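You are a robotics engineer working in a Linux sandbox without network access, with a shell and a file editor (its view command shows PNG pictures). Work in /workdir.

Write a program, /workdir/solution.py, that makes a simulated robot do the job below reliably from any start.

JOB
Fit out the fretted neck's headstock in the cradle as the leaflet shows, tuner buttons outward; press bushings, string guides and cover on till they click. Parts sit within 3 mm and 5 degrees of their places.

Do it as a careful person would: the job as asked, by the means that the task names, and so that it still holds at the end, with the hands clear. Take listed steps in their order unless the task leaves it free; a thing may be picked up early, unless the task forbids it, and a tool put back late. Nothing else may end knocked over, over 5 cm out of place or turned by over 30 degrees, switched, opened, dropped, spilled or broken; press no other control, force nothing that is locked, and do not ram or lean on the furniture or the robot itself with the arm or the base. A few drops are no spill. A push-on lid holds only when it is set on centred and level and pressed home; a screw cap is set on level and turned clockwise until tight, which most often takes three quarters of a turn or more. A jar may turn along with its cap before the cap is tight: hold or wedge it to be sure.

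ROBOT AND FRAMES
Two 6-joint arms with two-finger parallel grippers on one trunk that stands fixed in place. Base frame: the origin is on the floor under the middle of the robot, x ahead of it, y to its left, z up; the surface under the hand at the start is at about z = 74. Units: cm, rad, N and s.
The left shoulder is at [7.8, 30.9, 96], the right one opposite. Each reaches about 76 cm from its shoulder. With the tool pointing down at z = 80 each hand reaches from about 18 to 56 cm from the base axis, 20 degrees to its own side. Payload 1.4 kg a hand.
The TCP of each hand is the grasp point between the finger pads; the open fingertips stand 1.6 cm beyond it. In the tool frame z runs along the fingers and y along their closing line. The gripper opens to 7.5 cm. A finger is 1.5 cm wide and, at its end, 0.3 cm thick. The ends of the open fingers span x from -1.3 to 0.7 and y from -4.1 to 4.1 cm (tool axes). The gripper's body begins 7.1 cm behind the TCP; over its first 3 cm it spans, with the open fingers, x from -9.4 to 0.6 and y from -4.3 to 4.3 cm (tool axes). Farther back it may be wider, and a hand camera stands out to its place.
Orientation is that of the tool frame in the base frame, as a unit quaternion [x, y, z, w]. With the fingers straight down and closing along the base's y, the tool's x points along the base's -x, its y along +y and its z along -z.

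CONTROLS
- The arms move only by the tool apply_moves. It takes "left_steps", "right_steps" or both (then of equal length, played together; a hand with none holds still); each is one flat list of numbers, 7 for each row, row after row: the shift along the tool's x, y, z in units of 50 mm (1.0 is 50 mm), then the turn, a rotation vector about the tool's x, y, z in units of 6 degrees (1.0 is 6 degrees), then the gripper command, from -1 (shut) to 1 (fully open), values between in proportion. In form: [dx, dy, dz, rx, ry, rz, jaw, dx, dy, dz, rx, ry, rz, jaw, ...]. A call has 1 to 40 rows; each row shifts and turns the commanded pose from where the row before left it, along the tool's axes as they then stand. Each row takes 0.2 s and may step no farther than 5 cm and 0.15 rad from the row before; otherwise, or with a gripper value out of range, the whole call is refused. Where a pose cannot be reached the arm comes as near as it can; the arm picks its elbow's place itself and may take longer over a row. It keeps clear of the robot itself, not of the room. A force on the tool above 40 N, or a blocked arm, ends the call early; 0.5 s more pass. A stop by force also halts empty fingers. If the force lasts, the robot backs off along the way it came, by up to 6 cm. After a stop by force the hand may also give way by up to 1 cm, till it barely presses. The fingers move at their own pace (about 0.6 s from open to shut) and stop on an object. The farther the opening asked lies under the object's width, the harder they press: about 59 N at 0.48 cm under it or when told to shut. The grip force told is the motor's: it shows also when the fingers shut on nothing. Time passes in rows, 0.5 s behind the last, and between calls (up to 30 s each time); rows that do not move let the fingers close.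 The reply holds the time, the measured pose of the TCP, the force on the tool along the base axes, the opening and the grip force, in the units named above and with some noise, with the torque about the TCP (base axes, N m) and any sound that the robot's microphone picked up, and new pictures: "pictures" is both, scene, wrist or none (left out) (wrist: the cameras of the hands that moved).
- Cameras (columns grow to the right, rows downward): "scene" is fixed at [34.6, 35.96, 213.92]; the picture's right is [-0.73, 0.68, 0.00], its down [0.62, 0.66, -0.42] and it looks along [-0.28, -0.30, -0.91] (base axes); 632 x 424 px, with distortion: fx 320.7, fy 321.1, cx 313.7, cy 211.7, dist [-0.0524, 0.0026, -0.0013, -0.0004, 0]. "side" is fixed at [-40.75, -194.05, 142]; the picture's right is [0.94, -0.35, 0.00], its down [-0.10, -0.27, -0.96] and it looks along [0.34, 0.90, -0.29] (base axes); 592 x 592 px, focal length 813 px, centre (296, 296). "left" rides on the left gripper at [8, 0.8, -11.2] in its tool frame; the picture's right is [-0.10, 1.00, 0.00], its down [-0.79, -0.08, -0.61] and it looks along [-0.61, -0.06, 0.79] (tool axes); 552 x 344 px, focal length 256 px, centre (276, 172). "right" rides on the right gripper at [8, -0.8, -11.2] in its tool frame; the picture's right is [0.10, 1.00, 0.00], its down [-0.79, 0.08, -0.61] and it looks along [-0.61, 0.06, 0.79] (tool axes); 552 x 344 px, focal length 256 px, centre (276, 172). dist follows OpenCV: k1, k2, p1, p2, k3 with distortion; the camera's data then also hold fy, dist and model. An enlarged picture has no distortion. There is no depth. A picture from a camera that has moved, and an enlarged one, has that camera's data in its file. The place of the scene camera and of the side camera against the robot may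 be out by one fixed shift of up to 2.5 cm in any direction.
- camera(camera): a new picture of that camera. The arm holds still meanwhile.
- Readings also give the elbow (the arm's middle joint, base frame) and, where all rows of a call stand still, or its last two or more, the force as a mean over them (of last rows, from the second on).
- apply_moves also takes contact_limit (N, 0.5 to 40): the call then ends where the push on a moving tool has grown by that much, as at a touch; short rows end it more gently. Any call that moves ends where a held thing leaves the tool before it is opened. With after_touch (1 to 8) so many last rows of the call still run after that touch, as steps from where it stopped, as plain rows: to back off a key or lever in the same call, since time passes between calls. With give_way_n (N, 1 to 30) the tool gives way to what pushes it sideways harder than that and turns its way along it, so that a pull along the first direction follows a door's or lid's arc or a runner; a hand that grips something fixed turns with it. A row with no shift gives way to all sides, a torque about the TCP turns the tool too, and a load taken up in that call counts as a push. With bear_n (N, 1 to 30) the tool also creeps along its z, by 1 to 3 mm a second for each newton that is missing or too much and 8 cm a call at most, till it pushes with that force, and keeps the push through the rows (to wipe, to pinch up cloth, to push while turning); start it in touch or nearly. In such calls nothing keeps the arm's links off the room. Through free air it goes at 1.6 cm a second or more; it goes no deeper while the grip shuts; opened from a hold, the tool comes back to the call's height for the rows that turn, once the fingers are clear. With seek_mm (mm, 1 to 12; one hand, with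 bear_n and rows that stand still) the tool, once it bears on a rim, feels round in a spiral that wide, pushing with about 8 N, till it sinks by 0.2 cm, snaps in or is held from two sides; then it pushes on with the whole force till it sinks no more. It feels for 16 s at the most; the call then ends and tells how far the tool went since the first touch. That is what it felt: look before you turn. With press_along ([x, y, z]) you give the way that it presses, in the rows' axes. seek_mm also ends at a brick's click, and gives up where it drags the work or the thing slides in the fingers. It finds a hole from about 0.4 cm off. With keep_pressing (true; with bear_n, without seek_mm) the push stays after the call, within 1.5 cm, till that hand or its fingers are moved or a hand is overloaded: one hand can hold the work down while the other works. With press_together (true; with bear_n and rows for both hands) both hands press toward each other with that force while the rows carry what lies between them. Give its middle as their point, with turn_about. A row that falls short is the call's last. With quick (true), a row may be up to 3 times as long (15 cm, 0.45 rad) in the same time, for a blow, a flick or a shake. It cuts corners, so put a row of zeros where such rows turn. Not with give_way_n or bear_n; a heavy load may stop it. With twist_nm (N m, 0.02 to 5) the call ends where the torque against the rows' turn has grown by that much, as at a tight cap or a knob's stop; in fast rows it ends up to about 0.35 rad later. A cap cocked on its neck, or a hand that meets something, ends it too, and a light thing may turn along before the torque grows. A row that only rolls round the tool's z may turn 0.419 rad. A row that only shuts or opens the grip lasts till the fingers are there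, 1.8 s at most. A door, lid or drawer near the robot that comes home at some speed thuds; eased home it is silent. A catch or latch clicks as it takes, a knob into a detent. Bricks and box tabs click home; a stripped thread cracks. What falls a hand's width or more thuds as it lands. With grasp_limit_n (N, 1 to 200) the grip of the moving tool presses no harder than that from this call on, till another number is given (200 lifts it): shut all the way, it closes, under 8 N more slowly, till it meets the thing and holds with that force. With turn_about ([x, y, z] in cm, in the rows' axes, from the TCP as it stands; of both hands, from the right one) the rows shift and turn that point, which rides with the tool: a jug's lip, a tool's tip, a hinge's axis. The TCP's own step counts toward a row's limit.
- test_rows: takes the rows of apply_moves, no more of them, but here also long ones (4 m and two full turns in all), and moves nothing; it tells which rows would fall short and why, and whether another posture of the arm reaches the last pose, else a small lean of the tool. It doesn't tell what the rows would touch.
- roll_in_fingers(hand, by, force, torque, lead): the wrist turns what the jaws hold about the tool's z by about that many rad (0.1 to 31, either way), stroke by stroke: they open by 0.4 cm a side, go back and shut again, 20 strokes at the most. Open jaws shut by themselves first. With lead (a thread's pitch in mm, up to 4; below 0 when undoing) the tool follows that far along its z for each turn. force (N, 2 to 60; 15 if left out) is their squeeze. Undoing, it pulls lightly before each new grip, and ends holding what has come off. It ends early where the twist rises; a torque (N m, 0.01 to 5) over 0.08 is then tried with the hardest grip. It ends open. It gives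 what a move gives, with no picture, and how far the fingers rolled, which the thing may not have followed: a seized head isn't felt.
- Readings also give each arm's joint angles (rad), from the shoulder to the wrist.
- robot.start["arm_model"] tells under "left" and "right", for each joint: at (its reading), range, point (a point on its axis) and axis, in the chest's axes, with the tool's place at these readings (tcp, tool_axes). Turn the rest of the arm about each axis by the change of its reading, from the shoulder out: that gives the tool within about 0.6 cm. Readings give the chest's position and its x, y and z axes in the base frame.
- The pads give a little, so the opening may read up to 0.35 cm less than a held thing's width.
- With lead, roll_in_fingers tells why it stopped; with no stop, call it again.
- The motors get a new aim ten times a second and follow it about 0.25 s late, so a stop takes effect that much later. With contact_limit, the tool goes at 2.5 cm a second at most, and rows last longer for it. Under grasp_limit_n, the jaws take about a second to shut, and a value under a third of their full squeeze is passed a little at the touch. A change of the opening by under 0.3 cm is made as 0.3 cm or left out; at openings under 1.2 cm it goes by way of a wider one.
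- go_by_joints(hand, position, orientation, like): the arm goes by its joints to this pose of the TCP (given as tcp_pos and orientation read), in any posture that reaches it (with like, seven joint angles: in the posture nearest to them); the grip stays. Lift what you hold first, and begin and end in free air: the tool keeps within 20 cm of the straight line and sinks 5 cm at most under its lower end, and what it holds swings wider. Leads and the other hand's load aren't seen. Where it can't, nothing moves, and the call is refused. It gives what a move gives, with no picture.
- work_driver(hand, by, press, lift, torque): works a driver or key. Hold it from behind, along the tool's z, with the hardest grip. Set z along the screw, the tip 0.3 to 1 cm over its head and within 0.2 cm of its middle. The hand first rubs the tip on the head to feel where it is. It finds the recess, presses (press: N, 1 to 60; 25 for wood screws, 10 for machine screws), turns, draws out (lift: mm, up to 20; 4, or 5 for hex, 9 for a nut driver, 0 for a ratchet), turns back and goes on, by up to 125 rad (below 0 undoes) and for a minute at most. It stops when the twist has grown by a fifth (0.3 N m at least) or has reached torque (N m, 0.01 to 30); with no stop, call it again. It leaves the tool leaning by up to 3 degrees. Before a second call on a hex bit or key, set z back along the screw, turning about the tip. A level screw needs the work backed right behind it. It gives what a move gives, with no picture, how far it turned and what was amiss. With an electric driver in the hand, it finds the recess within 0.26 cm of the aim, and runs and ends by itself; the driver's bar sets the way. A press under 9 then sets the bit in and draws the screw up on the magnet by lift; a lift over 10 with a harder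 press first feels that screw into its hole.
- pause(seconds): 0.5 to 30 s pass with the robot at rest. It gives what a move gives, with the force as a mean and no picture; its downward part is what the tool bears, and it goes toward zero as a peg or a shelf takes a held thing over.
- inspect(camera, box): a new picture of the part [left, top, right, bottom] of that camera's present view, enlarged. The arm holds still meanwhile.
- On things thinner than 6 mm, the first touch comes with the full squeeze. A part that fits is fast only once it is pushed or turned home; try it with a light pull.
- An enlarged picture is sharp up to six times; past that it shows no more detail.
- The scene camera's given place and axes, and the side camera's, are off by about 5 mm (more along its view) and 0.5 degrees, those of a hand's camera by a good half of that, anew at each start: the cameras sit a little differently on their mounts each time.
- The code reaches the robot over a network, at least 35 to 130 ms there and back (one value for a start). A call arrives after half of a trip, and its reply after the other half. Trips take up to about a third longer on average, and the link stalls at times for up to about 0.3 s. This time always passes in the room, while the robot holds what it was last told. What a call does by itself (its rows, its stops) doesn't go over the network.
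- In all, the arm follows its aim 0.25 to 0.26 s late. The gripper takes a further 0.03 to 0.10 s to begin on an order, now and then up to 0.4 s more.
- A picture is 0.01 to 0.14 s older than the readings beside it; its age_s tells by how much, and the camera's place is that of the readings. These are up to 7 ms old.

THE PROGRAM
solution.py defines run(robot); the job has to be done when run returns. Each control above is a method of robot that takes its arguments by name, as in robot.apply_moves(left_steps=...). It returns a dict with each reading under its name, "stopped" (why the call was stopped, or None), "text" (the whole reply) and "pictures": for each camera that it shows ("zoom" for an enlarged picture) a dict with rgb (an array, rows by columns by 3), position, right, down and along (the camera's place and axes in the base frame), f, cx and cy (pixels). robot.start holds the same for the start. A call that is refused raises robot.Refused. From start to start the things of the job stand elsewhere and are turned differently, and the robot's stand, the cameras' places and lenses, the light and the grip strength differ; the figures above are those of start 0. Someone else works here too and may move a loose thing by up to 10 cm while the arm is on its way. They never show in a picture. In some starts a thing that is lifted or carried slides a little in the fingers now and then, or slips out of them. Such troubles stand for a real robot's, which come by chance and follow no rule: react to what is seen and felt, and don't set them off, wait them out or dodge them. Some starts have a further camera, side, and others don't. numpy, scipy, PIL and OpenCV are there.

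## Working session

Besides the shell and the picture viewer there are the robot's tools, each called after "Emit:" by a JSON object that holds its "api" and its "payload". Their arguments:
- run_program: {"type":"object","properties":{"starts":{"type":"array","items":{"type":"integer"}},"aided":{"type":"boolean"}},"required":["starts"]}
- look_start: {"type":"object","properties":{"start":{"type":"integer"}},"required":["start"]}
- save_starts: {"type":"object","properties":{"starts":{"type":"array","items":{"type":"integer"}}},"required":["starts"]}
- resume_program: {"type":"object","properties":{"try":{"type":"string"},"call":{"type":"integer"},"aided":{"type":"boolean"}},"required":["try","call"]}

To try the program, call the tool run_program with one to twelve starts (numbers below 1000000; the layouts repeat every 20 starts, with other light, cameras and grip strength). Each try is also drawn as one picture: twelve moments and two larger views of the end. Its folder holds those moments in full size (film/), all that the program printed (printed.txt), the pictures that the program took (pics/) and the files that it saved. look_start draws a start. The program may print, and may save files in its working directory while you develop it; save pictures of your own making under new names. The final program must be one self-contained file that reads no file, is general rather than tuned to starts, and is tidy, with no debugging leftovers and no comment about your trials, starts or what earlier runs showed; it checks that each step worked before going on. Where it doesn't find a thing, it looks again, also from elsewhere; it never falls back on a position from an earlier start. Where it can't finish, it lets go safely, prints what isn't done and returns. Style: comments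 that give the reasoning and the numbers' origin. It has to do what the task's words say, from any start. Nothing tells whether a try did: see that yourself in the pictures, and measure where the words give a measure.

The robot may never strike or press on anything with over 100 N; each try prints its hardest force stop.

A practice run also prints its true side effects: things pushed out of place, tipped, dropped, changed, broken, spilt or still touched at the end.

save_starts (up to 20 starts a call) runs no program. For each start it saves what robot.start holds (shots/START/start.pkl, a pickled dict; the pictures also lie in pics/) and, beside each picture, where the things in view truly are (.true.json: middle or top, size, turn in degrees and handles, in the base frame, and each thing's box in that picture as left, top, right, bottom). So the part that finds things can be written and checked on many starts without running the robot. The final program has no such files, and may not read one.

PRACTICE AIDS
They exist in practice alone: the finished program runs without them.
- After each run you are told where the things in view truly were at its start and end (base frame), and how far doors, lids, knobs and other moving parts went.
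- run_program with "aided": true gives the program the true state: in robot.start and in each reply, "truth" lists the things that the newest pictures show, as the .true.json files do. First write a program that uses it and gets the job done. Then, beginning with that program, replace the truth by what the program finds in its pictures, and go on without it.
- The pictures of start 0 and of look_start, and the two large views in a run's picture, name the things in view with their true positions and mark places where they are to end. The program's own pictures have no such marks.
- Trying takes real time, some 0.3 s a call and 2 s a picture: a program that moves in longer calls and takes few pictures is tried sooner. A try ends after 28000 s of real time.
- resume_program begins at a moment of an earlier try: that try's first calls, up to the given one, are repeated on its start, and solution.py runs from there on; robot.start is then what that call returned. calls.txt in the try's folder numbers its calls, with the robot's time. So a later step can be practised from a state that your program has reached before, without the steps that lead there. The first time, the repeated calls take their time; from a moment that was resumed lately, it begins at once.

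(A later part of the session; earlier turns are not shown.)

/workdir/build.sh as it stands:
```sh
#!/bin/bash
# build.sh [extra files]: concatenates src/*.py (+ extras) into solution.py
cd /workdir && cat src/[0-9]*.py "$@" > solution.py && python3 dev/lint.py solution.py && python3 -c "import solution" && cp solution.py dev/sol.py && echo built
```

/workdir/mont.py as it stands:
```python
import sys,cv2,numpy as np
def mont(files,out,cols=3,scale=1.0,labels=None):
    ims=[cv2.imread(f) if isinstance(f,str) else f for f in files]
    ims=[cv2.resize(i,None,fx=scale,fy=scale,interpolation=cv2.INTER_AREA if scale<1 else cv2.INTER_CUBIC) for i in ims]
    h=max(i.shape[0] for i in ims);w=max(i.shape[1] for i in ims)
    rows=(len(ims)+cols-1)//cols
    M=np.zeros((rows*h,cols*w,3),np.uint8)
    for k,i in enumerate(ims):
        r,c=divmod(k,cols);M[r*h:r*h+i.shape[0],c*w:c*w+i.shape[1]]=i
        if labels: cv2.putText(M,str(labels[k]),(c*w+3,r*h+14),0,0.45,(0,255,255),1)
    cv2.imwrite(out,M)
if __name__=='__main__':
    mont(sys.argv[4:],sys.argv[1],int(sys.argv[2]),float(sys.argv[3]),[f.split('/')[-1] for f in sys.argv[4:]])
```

Emit:
{"api": "run_program", "payload": {"starts": [2001,2002,2004,2005,2006,2011,2016,2023,2028,2034], "aided": true}}

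```text
start 2001: the program ran to its end; ended at 983 s after 770 calls; force stops 0; side effects: none; picture: runs/030_start2001/film.png
truly, at the start (base frame, cm): fretted neck middle [44.5, -25.0, 75.3], turned -89.0 degrees; machine head middle [39.0, 12.1, 75.9], turned -12.0 degrees; machine head middle [56.6, 35.7, 75.9], turned 48.0 degrees; machine head middle [36.0, -2.6, 75.9], turned -26.0 degrees; machine head middle [65.0, 35.6, 75.9], turned 130.0 degrees; machine head middle [43.5, 24.7, 75.9], turned 116.0 degrees; machine head middle [45.7, 31.4, 75.9], turned 167.0 degrees; slotted bone nut middle [61.3, 23.8, 76.0], turned -144.0 degrees; tuner bushing middle [37.4, 27.5, 74.6], turned -29.0 degrees; tuner bushing middle [40.8, 17.4, 74.6], turned -146.0 degrees; tuner bushing middle [46.4, 37.1, 74.6], turned -39.0 degrees; tuner bushing middle [57.6, 22.4, 76.0], turned -169.0 degrees; tuner bushing middle [34.9, 15.4, 74.6], turned -48.0 degrees; tuner bushing middle [44.5, 16.8, 74.6], turned -145.0 degrees; string guide middle [38.4, 21.2, 74.6], turned 159.0 degrees; string guide middle [35.8, 3.8, 74.6], turned -150.0 degrees
truly, at the end (base frame, cm): fretted neck middle [57.9, -17.4, 78.4], turned -90.0 degrees; machine head middle [61.5, 10.7, 77.9], turned -90.0 degrees; machine head middle [54.3, 3.1, 77.9], turned 90.0 degrees; machine head middle [61.5, 3.0, 77.9], turned -90.0 degrees; machine head middle [61.5, 6.9, 77.9], turned -90.0 degrees; machine head middle [54.3, 10.6, 77.9], turned 90.0 degrees; machine head middle [54.3, 6.9, 77.9], turned 90.0 degrees; slotted bone nut middle [61.3, 23.8, 76.0], turned -144.0 degrees; tuner bushing middle [40.8, 17.4, 74.6], turned -146.0 degrees; tuner bushing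 middle [57.6, 22.4, 76.0], turned -169.0 degrees; tuner bushing middle [34.9, 15.4, 74.6], turned -48.0 degrees; tuner bushing middle [44.5, 16.8, 74.6], turned -145.0 degrees; string guide middle [38.4, 21.2, 74.6], turned 159.0 degrees; string guide middle [35.8, 3.8, 74.6], turned -150.0 degrees; truss rod cover middle [45.7, 11.7, 74.6], turned 125.0 degrees; bushing block middle [59.2, 26.0, 75.1], turned -90.0 degrees
Setback: the machine head is not where it was
Setback: the held thing left the tool
Setback: the right arm fell short
stopped by limit Counter({'bushing': 6, 'string guide': 2, 'cover': 1, 'nut': 1})
770 254

start 2002: the program ran to its end; ended at 691 s after 573 calls; force stops 0; side effects: none; picture: runs/030_start2002/film.png
truly, at the start (base frame, cm): fretted neck middle [39.0, -32.3, 75.3], turned -89.0 degrees; machine head middle [55.5, 31.0, 75.9], turned -21.0 degrees; machine head middle [38.3, 26.1, 75.9], turned -65.0 degrees; machine head middle [40.3, 13.4, 75.9], turned -89.0 degrees; machine head middle [45.9, 21.3, 75.9], turned 134.0 degrees; machine head middle [39.5, 17.6, 75.9], turned 77.0 degrees; machine head middle [45.0, 7.5, 75.9], turned 52.0 degrees; slotted bone nut middle [50.5, 31.7, 74.6], turned -154.0 degrees; tuner bushing middle [33.7, 16.4, 74.6], turned -119.0 degrees; tuner bushing middle [65.5, 29.7, 74.6], turned 37.0 degrees; tuner bushing middle [45.2, 12.7, 74.6], turned 90.0 degrees; tuner bushing middle [53.3, 27.0, 74.6], turned 20.0 degrees; string guide middle [60.7, 30.7, 74.6], turned 118.0 degrees; string guide middle [35.2, 21.7, 74.6], turned 147.0 degrees; truss rod cover middle [36.3, 6.6, 74.6], turned 48.0 degrees; neck cradle middle [57.8, -23.0, 76.2], turned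 -90.0 degrees
truly, at the end (base frame, cm): fretted neck middle [57.9, -22.4, 78.4], turned -90.0 degrees; machine head middle [61.5, -2.0, 77.9], turned -90.0 degrees; machine head middle [61.4, 1.8, 77.9], turned -92.0 degrees; machine head middle [61.4, 5.6, 77.9], turned -90.0 degrees; machine head middle [54.2, -2.0, 77.9], turned 90.0 degrees; machine head middle [54.2, 1.9, 77.9], turned 90.0 degrees; machine head middle [54.2, 5.6, 77.9], turned 90.0 degrees; slotted bone nut middle [50.5, 31.7, 74.6], turned -154.0 degrees; tuner bushing middle [33.7, 16.4, 74.6], turned -119.0 degrees; tuner bushing middle [64.9, 14.1, 74.6], turned -173.0 degrees; tuner bushing middle [63.4, 24.6, 76.0], turned -54.0 degrees; tuner bushing middle [65.5, 29.7, 74.6], turned 37.0 degrees; tuner bushing middle [45.2, 12.7, 74.6], turned 90.0 degrees; tuner bushing middle [53.3, 27.0, 74.6], turned 20.0 degrees; string guide middle [60.7, 30.7, 74.6], turned 118.0 degrees; truss rod cover middle [36.3, 6.6, 74.6], turned 48.0 degrees
Setback: the held thing left the tool
stopped by limit Counter({'bushing': 6, 'string guide': 2, 'cover': 1, 'nut': 1})
573 217

start 2004: the program ran to its end; ended at 935 s after 717 calls; force stops 0; side effects: none; picture: runs/030_start2004/film.png
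truly, at the start (base frame, cm): fretted neck middle [43.0, -30.9, 75.3], turned -89.0 degrees; machine head middle [41.3, 23.2, 75.9], turned -118.0 degrees; machine head middle [41.9, 17.1, 75.9], turned 80.0 degrees; machine head middle [46.9, 24.6, 75.9], turned -15.0 degrees; machine head middle [45.4, 32.0, 75.9], turned 156.0 degrees; machine head middle [43.5, 10.3, 75.9], turned -119.0 degrees; machine head middle [36.6, 12.3, 75.9], turned 98.0 degrees; slotted bone nut middle [37.9, 29.9, 74.6], turned -116.0 degrees; tuner bushing middle [49.8, 29.6, 74.6], turned -167.0 degrees; tuner bushing middle [43.1, 5.6, 74.6], turned 91.0 degrees; tuner bushing middle [58.4, 33.7, 74.6], turned -63.0 degrees; tuner bushing middle [50.7, 16.3, 74.6], turned 51.0 degrees; string guide middle [54.5, 30.2, 74.6], turned -10.0 degrees; truss rod cover middle [34.5, -2.9, 74.6], turned -145.0 degrees; neck cradle middle [57.8, -23.0, 76.2], turned -90.0 degrees
truly, at the end (base frame, cm): fretted neck middle [57.9, -22.5, 78.4], turned -90.0 degrees; machine head middle [61.5, -2.0, 77.9], turned -90.0 degrees; machine head middle [54.3, 1.8, 77.9], turned 90.0 degrees; machine head middle [61.5, 1.9, 77.9], turned -90.0 degrees; machine head middle [54.3, -2.0, 77.9], turned 90.0 degrees; machine head middle [61.5, 5.7, 77.9], turned -90.0 degrees; machine head middle [54.3, 5.6, 77.9], turned 90.0 degrees; slotted bone nut middle [37.9, 29.9, 74.6], turned -116.0 degrees; tuner bushing middle [49.8, 29.6, 74.6], turned -167.0 degrees; tuner bushing middle [62.0, 30.5, 74.6], turned -73.0 degrees; tuner bushing middle [43.1, 5.6, 74.6], turned 91.0 degrees; tuner bushing middle [58.4, 33.7, 74.6], turned -63.0 degrees; tuner bushing middle [66.3, 17.2, 76.0],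 turned -115.0 degrees; tuner bushing middle [50.7, 16.3, 74.6], turned 51.0 degrees; string guide middle [54.5, 30.2, 74.6], turned -10.0 degrees; string guide middle [62.1, 14.0, 74.6], turned -19.0 degrees
Setback: the machine head is not where it was
Setback: the machine head is not in its seat
Setback: the held thing left the tool
stopped by limit Counter({'bushing': 6, 'string guide': 2, 'cover': 1, 'nut': 1})
717 256

start 2005: the program ran to its end; ended at 802 s after 659 calls; force stops 0; side effects: none; picture: runs/030_start2005/film.png
truly, at the start (base frame, cm): fretted neck middle [25.8, -31.1, 75.3], turned -89.0 degrees; machine head middle [29.2, 25.6, 75.9], turned 142.0 degrees; machine head middle [20.7, 22.3, 75.9], turned 112.0 degrees; machine head middle [22.0, 30.7, 75.9], turned -176.0 degrees; machine head middle [23.8, 13.4, 75.9], turned -47.0 degrees; machine head middle [36.6, 29.4, 75.9], turned 90.0 degrees; machine head middle [48.1, 32.2, 75.9], turned -149.0 degrees; slotted bone nut middle [47.0, 25.2, 76.0], turned 86.0 degrees; tuner bushing middle [33.4, -5.0, 74.6], turned -178.0 degrees; tuner bushing middle [29.4, 7.6, 74.6], turned -77.0 degrees; tuner bushing middle [43.3, 33.5, 74.6], turned 149.0 degrees; tuner bushing middle [34.6, 20.9, 74.6], turned 32.0 degrees; tuner bushing middle [33.0, 8.8, 74.6], turned -154.0 degrees; tuner bushing middle [25.0, 6.9, 74.6], turned 77.0 degrees; string guide middle [45.0, 14.3, 74.6], turned 160.0 degrees; string guide middle [29.3, 16.7, 74.6], turned 36.0 degrees
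truly, at the end (base frame, cm): fretted neck middle [42.9, -22.6, 78.4], turned -90.0 degrees; machine head middle [46.5, 1.7, 77.9], turned -90.0 degrees; slotted bone nut middle [47.0, 25.2, 76.0], turned 86.0 degrees; tuner bushing middle [33.4, -5.0, 74.6], turned -178.0 degrees; tuner bushing middle [29.4, 7.6, 74.6], turned -77.0 degrees; tuner bushing middle [33.0, 8.8, 74.6], turned -154.0 degrees; tuner bushing middle [25.0, 6.9, 74.6], turned 77.0 degrees; string guide middle [45.0, 14.3, 74.6], turned 160.0 degrees; truss rod cover middle [29.7, 3.6, 74.6], turned 0.0 degrees; leaflet middle [60.9, 9.5, 88.3], turned -90.0 degrees; bushing block middle [44.2, 21.0, 75.1], turned -90.0 degrees; neck cradle middle [42.8, -23.0, 76.2], turned -90.0 degrees
Setback: the machine head is not where it was
Setback: the held thing left the tool
stopped by limit Counter({'bushing': 6, 'string guide': 2, 'cover': 1, 'nut': 1})
659 239

start 2006: the program ran to its end; ended at 951 s after 780 calls; force stops 0; side effects: none; picture: runs/030_start2006/film.png
truly, at the start (base frame, cm): fretted neck middle [31.9, -40.8, 75.3], turned -85.0 degrees; machine head middle [33.1, 18.3, 75.9], turned -153.0 degrees; machine head middle [26.6, 12.2, 75.9], turned 179.0 degrees; machine head middle [27.1, 6.4, 75.9], turned -69.0 degrees; machine head middle [32.8, -0.2, 75.9], turned 69.0 degrees; machine head middle [43.7, 24.8, 75.9], turned -84.0 degrees; machine head middle [34.5, 6.8, 75.9], turned -87.0 degrees; slotted bone nut middle [40.1, 15.3, 76.0], turned -136.0 degrees; tuner bushing middle [51.8, 27.9, 74.6], turned 131.0 degrees; tuner bushing middle [24.9, 25.8, 74.6], turned 115.0 degrees; tuner bushing middle [43.3, 28.6, 74.6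], turned -76.0 degrees; tuner bushing middle [46.1, 10.4, 76.0], turned 46.0 degrees; tuner bushing middle [26.5, 21.1, 74.6], turned 33.0 degrees; tuner bushing middle [55.6, 23.4, 74.6], turned 35.0 degrees; string guide middle [50.2, 22.8, 74.6], turned -167.0 degrees; string guide middle [38.7, 22.9, 74.6], turned -172.0 degrees
truly, at the end (base frame, cm): fretted neck middle [47.8, -27.4, 78.4], turned -90.0 degrees; machine head middle [51.4, 0.6, 77.9], turned -90.0 degrees; machine head middle [44.2, -3.2, 77.9], turned 91.0 degrees; machine head middle [51.5, -7.0, 77.9], turned -90.0 degrees; machine head middle [44.2, -7.0, 77.9], turned 90.0 degrees; machine head middle [44.2, 0.7, 77.9], turned 90.0 degrees; machine head middle [51.4, -3.2, 77.9], turned -91.0 degrees; slotted bone nut middle [40.1, 15.3, 76.0], turned -136.0 degrees; tuner bushing middle [51.8, 27.9, 74.6], turned 131.0 degrees; tuner bushing middle [24.9, 25.8, 74.6], turned 115.0 degrees; tuner bushing middle [43.3, 28.6, 74.6], turned -76.0 degrees; tuner bushing middle [46.1, 10.4, 76.0], turned 46.0 degrees; tuner bushing middle [26.5, 21.1, 74.6], turned 33.0 degrees; tuner bushing middle [55.6, 23.4, 74.6], turned 35.0 degrees; string guide middle [50.2, 22.8, 74.6], turned -167.0 degrees; string guide middle [38.7, 22.9, 74.6], turned -172.0 degrees
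Setback: the held thing left the tool
Setback: the right arm: stopped in row 8 (right hand): the held thing left the tool; the commanded pose is now the measured one
stopped by limit Counter({'bushing': 6, 'string guide': 2, 'cover': 1, 'nut': 1})
780 258

start 2011: the program ran to its end; ended at 872 s after 684 calls; force stops 0; side effects: none; picture: runs/030_start2011/film.png
truly, at the start (base frame, cm): fretted neck middle [25.1, -30.9, 75.3], turned -87.0 degrees; machine head middle [23.9, 23.2, 75.9], turned 11.0 degrees; machine head middle [21.8, 5.1, 75.9], turned -112.0 degrees; machine head middle [29.9, 18.3, 75.9], turned -103.0 degrees; machine head middle [28.8, 30.2, 75.9], turned 167.0 degrees; machine head middle [30.6, 24.7, 75.9], turned -73.0 degrees; machine head middle [30.3, 13.3, 75.9], turned -93.0 degrees; slotted bone nut middle [40.6, 30.7, 74.6], turned -108.0 degrees; tuner bushing middle [37.5, 20.6, 76.0], turned -45.0 degrees; tuner bushing middle [45.6, 14.3, 74.6], turned -153.0 degrees; tuner bushing middle [50.4, 29.6, 74.6], turned 175.0 degrees; tuner bushing middle [36.0, 30.8, 74.6], turned 30.0 degrees; tuner bushing middle [29.2, 3.8, 74.6], turned -12.0 degrees; tuner bushing middle [45.9, 28.2, 74.6], turned 102.0 degrees; truss rod cover middle [20.2, 13.2, 74.6], turned 95.0 degrees; neck cradle middle [42.8, -23.0, 76.2], turned -90.0 degrees
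truly, at the end (base frame, cm): fretted neck middle [42.8, -22.6, 78.4], turned -90.0 degrees; machine head middle [39.2, 1.8, 77.9], turned 89.0 degrees; machine head middle [39.2, -2.0, 77.9], turned 89.0 degrees; machine head middle [46.4, -2.0, 77.9], turned -89.0 degrees; machine head middle [39.2, 5.6, 77.9], turned 89.0 degrees; machine head middle [46.4, 5.6, 77.9], turned -89.0 degrees; machine head middle [46.4, 1.7, 77.9], turned -90.0 degrees; slotted bone nut middle [40.6, 30.7, 74.6], turned -108.0 degrees; tuner bushing middle [37.5, 20.6, 76.0], turned -45.0 degrees; tuner bushing middle [45.6, 14.3, 74.6], turned -153.0 degrees; tuner bushing middle [50.4, 29.6, 74.6], turned 175.0 degrees; tuner bushing middle [29.2, 3.9, 74.6], turned -12.0 degrees; tuner bushing middle [45.9, 28.2, 74.6], turned 102.0 degrees; truss rod cover middle [20.2, 13.2, 74.6], turned 95.0 degrees; leaflet middle [60.9, 9.5, 88.3], turned -90.0 degrees; bushing block middle [44.2, 21.0, 75.1], turned -90.0 degrees
Setback: the machine head is not where it was
Setback: the held thing left the tool
Setback: no clear way for the right arm
stopped by limit Counter({'bushing': 6, 'string guide': 2, 'cover': 1, 'nut': 1})
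684 241

start 2016: the program ran to its end; ended at 893 s after 648 calls; force stops 0; side effects: none; picture: runs/030_start2016/film.png
truly, at the start (base frame, cm): fretted neck middle [43.3, -26.2, 75.3], turned -94.0 degrees; machine head middle [47.6, 29.1, 75.9], turned -45.0 degrees; machine head middle [50.4, 38.5, 75.9], turned -95.0 degrees; machine head middle [41.3, 16.1, 75.9], turned -73.0 degrees; machine head middle [61.6, 37.5, 75.9], turned -44.0 degrees; machine head middle [41.1, 29.9, 75.9], turned -7.0 degrees; machine head middle [46.6, 22.1, 75.9], turned 121.0 degrees; slotted bone nut middle [38.0, 10.4, 74.6], turned -145.0 degrees; tuner bushing middle [51.9, 22.8, 76.0], turned 145.0 degrees; tuner bushing middle [33.8, 35.6, 74.6], turned 148.0 degrees; tuner bushing middle [36.7, 20.5, 74.6], turned -66.0 degrees; tuner bushing middle [41.7, 24.0, 74.6], turned -73.0 degrees; tuner bushing middle [40.8, 36.4, 74.6], turned 73.0 degrees; string guide middle [48.8, 34.8, 74.6], turned -153.0 degrees; truss rod cover middle [56.7, 21.9, 76.0], turned 14.0 degrees; neck cradle middle [57.8, -18.0, 76.2], turned -90.0 degrees
truly, at the end (base frame, cm): fretted neck middle [44.0, -19.6, 75.2], turned -89.0 degrees; machine head middle [61.4, 3.0, 77.9], turned -90.0 degrees; machine head middle [54.2, 3.0, 77.9], turned 89.0 degrees; machine head middle [61.3, 10.7, 77.9], turned -90.0 degrees; machine head middle [61.4, 6.8, 77.9], turned -91.0 degrees; machine head middle [54.2, 6.8, 77.9], turned 90.0 degrees; machine head middle [54.2, 10.7, 77.9], turned 90.0 degrees; slotted bone nut middle [38.0, 10.4, 74.6], turned -145.0 degrees; tuner bushing middle [51.9, 22.8, 76.0], turned 145.0 degrees; tuner bushing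 middle [61.7, 29.2, 76.0], turned 105.0 degrees; tuner bushing middle [33.8, 35.6, 74.6], turned 148.0 degrees; tuner bushing middle [36.7, 20.5, 74.6], turned -66.0 degrees; tuner bushing middle [41.7, 24.0, 74.6], turned -73.0 degrees; tuner bushing middle [40.8, 36.4, 74.6], turned 73.0 degrees; string guide middle [48.8, 34.8, 74.6], turned -153.0 degrees; string guide middle [59.7, 18.5, 74.6], turned 5.0 degrees
Setback: the held thing left the tool
Setback: the neck is not to be found
Setback: the neck is not where it was
Setback: the neck is not to be found
Setback: the neck is not where it was
Setback: the neck is not to be found
Setback: the neck is not where it was
Setback: the neck is not to be found
Setback: no grasp for a neck
Setback: the neck is not to be found
Setback: no grasp for a neck
Setback: the neck is not to be found
Setback: no grasp for a neck
stopped by limit Counter({'bushing': 6, 'string guide': 2, 'neck': 1, 'cover': 1, 'nut': 1})
648 228

start 2023: the program ran to its end; ended at 774 s after 601 calls; force stops 0; side effects: none; picture: runs/030_start2023/film.png
truly, at the start (base frame, cm): fretted neck middle [37.0, -34.5, 75.3], turned -90.0 degrees; machine head middle [38.5, 17.7, 75.9], turned 66.0 degrees; machine head middle [42.4, 25.8, 75.9], turned -34.0 degrees; machine head middle [40.6, 0.2, 75.9], turned 92.0 degrees; machine head middle [38.9, 11.4, 75.9], turned 117.0 degrees; machine head middle [28.7, 3.7, 75.9], turned 173.0 degrees; machine head middle [34.8, 6.7, 75.9], turned 86.0 degrees; slotted bone nut middle [55.0, 14.4, 76.0], turned 6.0 degrees; tuner bushing middle [58.5, 23.5, 74.6], turned -115.0 degrees; tuner bushing middle [29.6, 26.5, 74.6], turned 173.0 degrees; tuner bushing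 middle [34.1, 0.7, 74.6], turned 164.0 degrees; tuner bushing middle [43.5, -5.9, 74.6], turned 27.0 degrees; tuner bushing middle [31.0, 23.1, 74.6], turned 84.0 degrees; tuner bushing middle [50.6, 11.7, 76.0], turned -117.0 degrees; string guide middle [50.8, 24.9, 74.6], turned 147.0 degrees; string guide middle [42.9, 5.1, 74.6], turned 65.0 degrees
truly, at the end (base frame, cm): fretted neck middle [52.8, -27.5, 78.4], turned -90.0 degrees; machine head middle [56.4, -7.0, 77.9], turned -90.0 degrees; machine head middle [56.4, 0.7, 77.9], turned -89.0 degrees; machine head middle [49.2, -7.0, 77.9], turned 90.0 degrees; machine head middle [49.2, 0.6, 77.9], turned 90.0 degrees; machine head middle [56.4, -3.2, 77.9], turned -90.0 degrees; machine head middle [49.2, -3.2, 77.9], turned 90.0 degrees; slotted bone nut middle [55.0, 14.4, 76.0], turned 6.0 degrees; tuner bushing middle [58.5, 23.5, 74.6], turned -115.0 degrees; tuner bushing middle [34.1, 0.7, 74.6], turned 164.0 degrees; tuner bushing middle [43.5, -5.9, 74.6], turned 27.0 degrees; tuner bushing middle [50.6, 11.7, 76.0], turned -117.0 degrees; string guide middle [50.8, 24.9, 74.6], turned 147.0 degrees; string guide middle [42.9, 5.1, 74.6], turned 65.0 degrees; truss rod cover middle [60.4, 12.2, 76.0], turned -135.0 degrees; bushing block middle [54.2, 16.0, 75.1], turned -90.0 degrees
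Setback: the held thing left the tool
solution.py:2799: RuntimeWarning: invalid value encountered in arccos
  text = 'nothing' if not r else '%s w%.1f s%.2f tilt%.0f lev%d shown%.2f' % (r[1].name, r[0], r[3].support, np.arccos((view.arm.camera @ r[3].T)[2, 2]) / DEG, r[4], self.scene.shown(view, r[1].shape, r[2], part))
stopped by limit Counter({'bushing': 6, 'string guide': 2, 'cover': 1, 'nut': 1})
601 224

start 2028: the program ran to its end; ended at 712 s after 548 calls; force stops 0; side effects: none; picture: runs/030_start2028/film.png
truly, at the start (base frame, cm): fretted neck middle [33.6, -29.9, 75.3], turned -88.0 degrees; machine head middle [27.1, 20.7, 75.9], turned 49.0 degrees; machine head middle [24.3, -2.6, 75.9], turned -34.0 degrees; machine head middle [33.6, 14.9, 75.9], turned 95.0 degrees; machine head middle [38.3, 22.8, 75.9], turned -176.0 degrees; machine head middle [26.2, 11.5, 75.9], turned -70.0 degrees; machine head middle [23.5, 27.5, 75.9], turned 167.0 degrees; slotted bone nut middle [46.1, 30.5, 74.6], turned -63.0 degrees; tuner bushing middle [37.8, 8.4, 74.6], turned 16.0 degrees; tuner bushing middle [43.7, 20.9, 76.0], turned 146.0 degrees; tuner bushing middle [41.5, 30.5, 74.6], turned -3.0 degrees; tuner bushing middle [38.7, 14.7, 74.6], turned -117.0 degrees; tuner bushing middle [51.1, 30.5, 74.6], turned -22.0 degrees; tuner bushing middle [29.5, 30.5, 74.6], turned 133.0 degrees; string guide middle [33.5, 7.3, 74.6], turned 140.0 degrees; string guide middle [32.1, 23.2, 74.6], turned 16.0 degrees
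truly, at the end (base frame, cm): fretted neck middle [47.8, -22.5, 78.4], turned -90.0 degrees; machine head middle [44.2, -2.1, 77.9], turned 91.0 degrees; machine head middle [44.2, 5.6, 77.9], turned 88.0 degrees; machine head middle [51.4, 1.8, 77.9], turned -89.0 degrees; machine head middle [51.5, -2.0, 77.9], turned -89.0 degrees; slotted bone nut middle [46.1, 30.5, 74.6], turned -63.0 degrees; tuner bushing middle [40.3, 9.2, 74.6], turned 74.0 degrees; tuner bushing middle [43.7, 20.9, 76.0], turned 146.0 degrees; tuner bushing middle [41.5, 30.5, 74.6], turned -3.0 degrees; tuner bushing middle [38.7, 14.7, 74.6], turned -117.0 degrees; tuner bushing middle [51.1, 30.5, 74.6], turned -22.0 degrees; string guide middle [33.5, 7.3, 74.6], turned 140.0 degrees; truss rod cover middle [51.6, 19.2, 76.0], turned 86.0 degrees; leaflet middle [65.9, 9.5, 88.3], turned -90.0 degrees; bushing block middle [49.2, 21.0, 75.1], turned -90.0 degrees; neck cradle middle [47.8, -23.0, 76.2], turned -90.0 degrees
Setback: the held thing left the tool
stopped by limit Counter({'bushing': 6, 'string guide': 2, 'cover': 1, 'nut': 1})
548 200

start 2034: the program ran to its end; ended at 688 s after 578 calls; force stops 0; side effects: none; picture: runs/030_start2034/film.png
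truly, at the start (base frame, cm): fretted neck middle [38.7, -21.7, 75.3], turned -89.0 degrees; machine head middle [30.7, 38.0, 75.9], turned 118.0 degrees; machine head middle [37.4, 40.7, 75.9], turned -17.0 degrees; machine head middle [38.8, 16.8, 75.9], turned 11.0 degrees; machine head middle [37.5, 33.9, 75.9], turned -63.0 degrees; machine head middle [42.4, 26.6, 75.9], turned 89.0 degrees; machine head middle [34.2, 26.7, 75.9], turned 4.0 degrees; slotted bone nut middle [40.8, 21.8, 74.6], turned 114.0 degrees; tuner bushing middle [33.6, 16.5, 74.6], turned -152.0 degrees; tuner bushing middle [58.6, 42.0, 74.6], turned -95.0 degrees; tuner bushing middle [42.5, 33.6, 74.6], turned 128.0 degrees; tuner bushing middle [42.0, 41.1, 74.6], turned 28.0 degrees; tuner bushing middle [47.8, 24.6, 74.6], turned -40.0 degrees; tuner bushing middle [33.1, 42.4, 74.6], turned 27.0 degrees; string guide middle [46.5, 40.0, 74.6], turned 96.0 degrees; string guide middle [30.2, 31.0, 74.6], turned -64.0 degrees
truly, at the end (base frame, cm): fretted neck middle [52.9, -12.4, 78.4], turned -90.0 degrees; machine head middle [49.3, 15.7, 77.9], turned 90.0 degrees; machine head middle [56.4, 11.8, 77.9], turned -91.0 degrees; machine head middle [49.2, 8.1, 77.9], turned 89.0 degrees; machine head middle [56.4, 15.7, 77.9], turned -91.0 degrees; machine head middle [49.2, 11.9, 77.9], turned 90.0 degrees; machine head middle [56.4, 8.1, 77.9], turned -90.0 degrees; slotted bone nut middle [40.8, 21.8, 74.6], turned 114.0 degrees; tuner bushing middle [33.6, 16.5, 74.6], turned -152.0 degrees; tuner bushing middle [58.6, 42.0, 74.6], turned -95.0 degrees; tuner bushing middle [47.8, 24.6, 74.6], turned -40.0 degrees; truss rod cover middle [60.6, 24.3, 74.7], turned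 -128.0 degrees; bushing block middle [54.2, 31.0, 75.1], turned -90.0 degrees; leaflet middle [71.6, 22.0, 88.3], turned -90.0 degrees; neck cradle middle [52.8, -13.0, 76.2], turned -90.0 degrees
Setback: the held thing left the tool
solution.py:2799: RuntimeWarning: invalid value encountered in arccos
  text = 'nothing' if not r else '%s w%.1f s%.2f tilt%.0f lev%d shown%.2f' % (r[1].name, r[0], r[3].support, np.arccos((view.arm.camera @ r[3].T)[2, 2]) / DEG, r[4], self.scene.shown(view, r[1].shape, r[2], part))
stopped by limit Counter({'bushing': 6, 'string guide': 2, 'cover': 1, 'nut': 1})
578 213
```

```bash
cd /workdir && grep -E "DROP|follow_up|SETBACK|PLAN neck" runs/030_start2016/log.txt | head -14 | cut -c1-130; echo; grep -B14 -A3 "STOPPED" runs/030_start2006/log.txt | cut -c1-170; echo; grep -B6 "fell short" runs/030_start2001/log.txt | cut -c1-260 | tail -9; echo; grep -B6 "no clear way" runs/030_start2011/log.txt | cut -c1-170;  echo; grep -B12 "not in its seat" runs/030_start2004/log.txt | cut -c1-200
```

```text
[c428 p154 cpu38] PLAN neck [ 42.9 -28.8  75.4] right cost 6.3 hold 0 yaw 85 pitch 5 open 5.8 seat [0.  0.  3.1]
[c456 p163 cpu39] DROP neck [ 53.2 -22.6  84.2]
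[c477 p168 cpu54] SETBACK the neck is not to be found
[c480 p169 cpu55]   follow_up block [59.72 25.14 73.98]
[c483 p170 cpu55] PLAN neck [ 52.5 -22.5  84.8] right cost 6.8 hold 0 yaw 268 pitch -10 open 5.8 seat [0.  0.  3.1]
[c490 p172 cpu55] SETBACK the neck is not where it was [ 52.54  -22.543  84.827]
[c507 p177 cpu72] SETBACK the neck is not to be found
[c510 p178 cpu72]   follow_up block [59.82 25.15 73.98]
[c515 p181 cpu74] PLAN neck [ 52.1 -22.7  84.8] right cost 8.0 hold 0 yaw 268 pitch 10 open 5.8 seat [0.  0.  3.1]
[c522 p183 cpu74] SETBACK the neck is not where it was [ 52.088 -22.71   84.822]
[c539 p188 cpu90] SETBACK the neck is not to be found
[c542 p189 cpu91]   follow_up block [59.85 25.16 73.98]
[c550 p195 cpu93] PLAN neck [ 51.8 -22.1  84.8] right cost 8.5 hold 0 yaw 88 pitch 30 open 5.8 seat [0.  0.  3.1]
[c557 p197 cpu93] SETBACK the neck is not where it was [ 51.829 -22.13   84.828]

[c635 p204 cpu49] CHECKPOINT 635 time None
[c635 p204 cpu49] PLAN neck [ 31.7 -42.7  75.4] right cost 6.3 hold 0 yaw -84 pitch 5 open 5.8 seat [0.  0.  3.1]
[c636 p204 cpu49]   grip right 5.80 -> 5.79
[c642 p206 cpu50]   confirm [ 31.69 -42.64  75.41] in tool [0.37 0.08 6.51] TRUTH fretted neck [31.7, -40.7, 75.2] yaw -84.0 tilt 0
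[c644 p206 cpu50]     move right [ 30.86 -42.82  79.17] lean16 miss [ 0.13 -0.09 -0.04] in 2
[c646 p208 cpu50]   confirm [ 31.7  -42.61  75.41] in tool [ 0.42 -0.18  3.78] TRUTH fretted neck [31.7, -40.7, 75.2] yaw -84.0 tilt 0
[c647 p208 cpu50]     move right [ 31.54 -42.73  76.66] lean16 miss [-0.36  0.18 -0.19] in 1
[c649 p210 cpu50]   confirm [ 31.69 -42.61  75.42] in tool [-0.12  0.26  1.14] TRUTH fretted neck [31.7, -40.7, 75.2] yaw -84.0 tilt 0
[c651 p210 cpu50]     creep [  0.   -6.6   0.  -14.1  -0.8   2.3] got [  2.7  -4.4  -4.5 -10.9   0.4   0. ] tcp [ 0.454 -0.252  0.222] in 2 left [ 0.  -0.5  0.   2.4  2.9
[c653 p212 cpu50]   confirm [ 31.7  -42.6   75.43] in tool [ 0.13 -0.11  1.24] TRUTH fretted neck [31.7, -40.7, 75.2] yaw -84.0 tilt 0
[c654 p212 cpu50]   grip right 0.00 -> 4.83
[c655 p212 cpu50]     move right [ 31.59 -42.71  78.18] lean16 miss [-0.23  0.19 -0.35] in 1
[c656 p213 cpu50]   held [ 0.19 -0.    0.56] tilt 0.2
[c656 p213 cpu50] INSERT neck [0.  0.  3.1]
[c658 p213 cpu50] STOPPED stopped in row 8 (right hand): the held thing left the tool; the commanded pose is now the measured one
[c658 p213 cpu50] TEXT stopped in row 8 (right hand): the held thing left the tool; the commanded pose is now the measured one
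[c658 p213 cpu50]     rejoin right centre [-0. -1.  1. -5.  1.  0.] lag [ -2. -33. -30.  65. -20.   4.]
[c659 p213 cpu50] HALT the right arm: stopped in row 8 (right hand): the held thing left the tool; the commanded pose is now the measured one

[c748 p247 cpu64]     push 4.0 0.008 [-4.   5.2  4.4 -7.  -4.3  1.7] got [-2.1 -0.4  1.4 -3.5 -4.6 -1.5] tcp [ 0.053 -0.034  0.008] in 6
[c749 p247 cpu64] TEXT taken
[c750 p249 cpu64]   observe xy [-0.047  0.108] h 0.109 tilt 0.4 turn 0.2 sd [0.041 0.059 0.061 0.292 0.15  0.125] TRUTH fretted neck [57.9, -17.4, 78.4] yaw -90.0 tilt 0
[c750 p249 cpu64]   let go
[c751 p249 cpu64] TEXT right hand out of reach, approached as far as the arm can: row 1 (row 1: the arm can't take that pose from this posture; short by 0.0 cm and 0.07 rad)
[c751 p249 cpu64]     rejoin right centre [-1. -7.  0. -7. -1.  1.] lag [ -4. -33. -10. -33. -12.   7.]
[c752 p249 cpu64] SETBACK the right arm fell short

[c529 p197 cpu55]   sound machine head [0.  2.4] 0.84 xy [-0.045 -0.017] h -0.013 tilt 0.5 turn 1.3 sd [0.028 0.026 0.031 0.69  0.743 0.669] TRUTH machine head [39.1, 1.8
[c529 p197 cpu55]   sound machine head [3.8 2.4] 0.80 xy [-0.042  0.044] h -0.010 tilt 0.4 turn 0.1 sd [0.026 0.027 0.033 0.69  0.731 0.75 ] TRUTH machine head [39.1, 5.6
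[c529 p197 cpu55]   seats DDDDDD-----------
[c532 p198 cpu55] CHECKPOINT 532 time None
[c532 p198 cpu55] PLAN neck [ 25.1 -23.7  75.9] right cost 9.4 hold 0 yaw -88 pitch -25 open 5.8 seat [0.  0.  3.1]
[c533 p198 cpu55]   grip right 5.80 -> 5.77
[c553 p198 cpu57] SETBACK no clear way for the right arm

[c471 p171 cpu45]   let go
[c472 p171 cpu45]   grip right 1.96 -> 1.96
[c473 p171 cpu45]     move right [61.01 -1.87 82.89] lean36 miss [0.11 0.02 0.06] in 1
[c475 p173 cpu45]   sound machine head [-3.8 -2.4] 0.70 xy [-0.012  0.007] h -0.009 tilt 0.4 turn 4.3 sd [0.019 0.021 0.017 0.493 0.508 0.55 ] TRUTH machine head [61.4, -2.1, 77.9] yaw -94.0 tilt 0
[c475 p173 cpu45] REVIEW machine head
[c481 p175 cpu45]   sound machine head [-3.8 -2.4] 0.81 xy [-0.019  0.004] h 0.003 tilt 0.4 turn 4.2 sd [0.03  0.033 0.033 0.731 0.797 0.847] TRUTH machine head [61.4, -2.1, 77.9] yaw -94.0 tilt 0
[c481 p175 cpu45]   sound machine head [ 0.  -2.4] 0.77 xy [-0.063  0.053] h 0.003 tilt 0.3 turn 0.0 sd [0.027 0.029 0.031 0.678 0.737 0.87 ] TRUTH machine head [61.3, 1.9, 77.9] yaw -90.0 tilt 0
[c481 p175 cpu46]   sound machine head [ 3.8 -2.4] 0.81 xy [0.029 0.05 ] h 0.026 tilt 0.4 turn 0.5 sd [0.027 0.029 0.031 0.69  0.74  0.836] TRUTH machine head [61.5, 5.7, 77.9] yaw -89.0 tilt 0
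[c481 p175 cpu46]   sound machine head [-3.8  2.4] 0.82 xy [-0.054 -0.015] h -0.014 tilt 0.4 turn 0.5 sd [0.028 0.025 0.029 0.628 0.702 0.7  ] TRUTH machine head [54.1, -2.0, 77.9] yaw 90.0 tilt 0
[c481 p175 cpu46]   sound machine head [0.  2.4] 0.80 xy [-0.048 -0.028] h 0.003 tilt 0.6 turn 0.2 sd [0.027 0.024 0.027 0.625 0.705 0.708] TRUTH machine head [54.1, 1.8, 77.9] yaw 90.0 tilt 0
[c481 p175 cpu46]   sound machine head [3.8 2.4] 0.78 xy [-0.063 -0.001] h 0.016 tilt 0.6 turn 0.1 sd [0.027 0.024 0.028 0.63  0.703 0.701] TRUTH machine head [54.1, 5.6, 77.9] yaw 90.0 tilt 0
[c481 p175 cpu46]   seats -DDDDD-----------
[c481 p175 cpu46] SETBACK the machine head is not in its seat [61.157 -1.849 75.952]
```

```bash
cd /workdir && python3 mont.py /tmp/m.jpg 3 0.45 runs/030_start2016/ov/{164,165,166,167,168,175}.jpg
```

```text
(no output)
```

View /tmp/m.jpg

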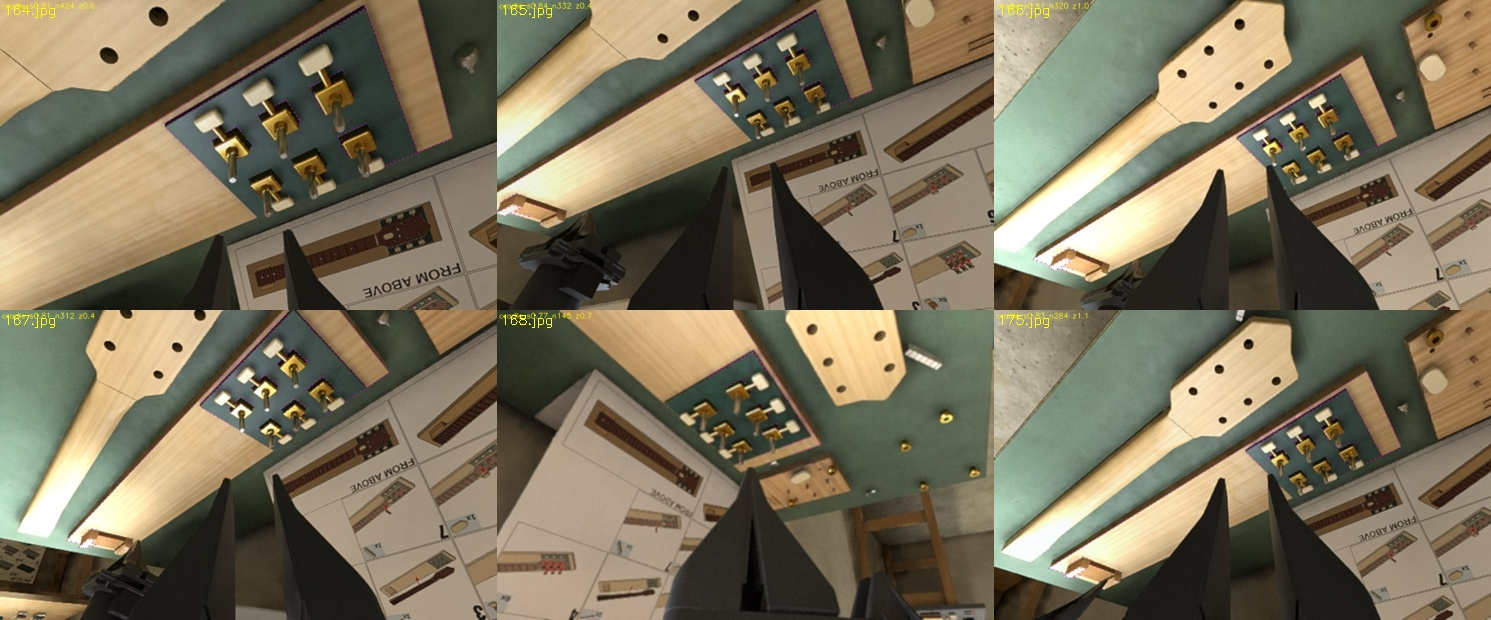

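```bash
cd /workdir; ./build.sh; python3 dev/lint.py solution.py x; awk 'length>130 {print FILENAME":"FNR": "length}' src/*.py; wc -l solution.py; sed -n 1,60p src/1_maths.py
```

```text
built
unused DRAG
unused PLAY
unused SAG
src/4_arm.py:232: 138
src/4_arm.py:358: 134
src/4_arm.py:395: 137
src/5_scene.py:87: 132
src/5_scene.py:214: 135
src/5_scene.py:287: 131
src/5_scene.py:343: 137
src/5_scene.py:345: 131
src/6_evidence.py:67: 134
src/6_evidence.py:71: 138
src/6_evidence.py:145: 146
src/7_survey.py:107: 134
src/7_survey.py:188: 134
src/7_survey.py:205: 133
src/8_plan.py:30: 131
src/8_plan.py:102: 138
src/8_plan.py:107: 132
src/8_plan.py:119: 136
src/8_plan.py:137: 133
src/8_plan.py:206: 142
src/8_plan.py:215: 138
src/8_plan.py:229: 134
src/8_plan.py:247: 133
src/8_plan.py:252: 132
src/9a_hands.py:88: 131
src/9a_hands.py:177: 134
src/9b_job.py:30: 131
src/9b_job.py:104: 131
2662 solution.py
"""Fit out a guitar headstock: machine heads, neck, bushings, string guides, cover and nut.

The fits leave about half a millimetre, while the arms' readings are out by a centimetre.  So the
program keeps a model of the bench, fits it to the edges in the hand cameras' pictures, and learns
the arms' errors along with the places of the things in one Kalman filter.  One hand works; the
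other watches from the side, which gives the depth that a single camera lacks.

Units are cm, rad and N.  Poses are 4 x 4 matrices; a twist is (shift, rotation vector).
"""
import collections
import contextlib
import functools
import itertools
import re

import cv2
import numpy as np
from scipy.spatial import ConvexHull, cKDTree
from scipy.spatial.transform import Rotation

DEG = np.pi / 180
X, Y, UP = np.eye(3)
norm = np.linalg.norm


class Setback(Exception):
    """A step did not work; it can be tried again after a fresh look, at the given place if there is one."""

    def __init__(self, reason, place=None):
        super().__init__(reason)
        self.place = place


class Halt(Exception):
    """An arm has met something, or has lost its load."""


# ------------------------------------------------------------------------------------ poses

def rot(vector):
    return cv2.Rodrigues(np.asarray(vector, float))[0]


def unrot(R):
    return cv2.Rodrigues(R)[0].ravel()


def pose(R, p):
    T = np.eye(4)
    T[:3, :3], T[:3, 3] = R, p
    return T


def at(x, y, z, yaw=0.0):
    return pose(rot([0, 0, yaw]), [x, y, z])


def twist(x):
    return pose(rot(x[3:]), x[:3])
```

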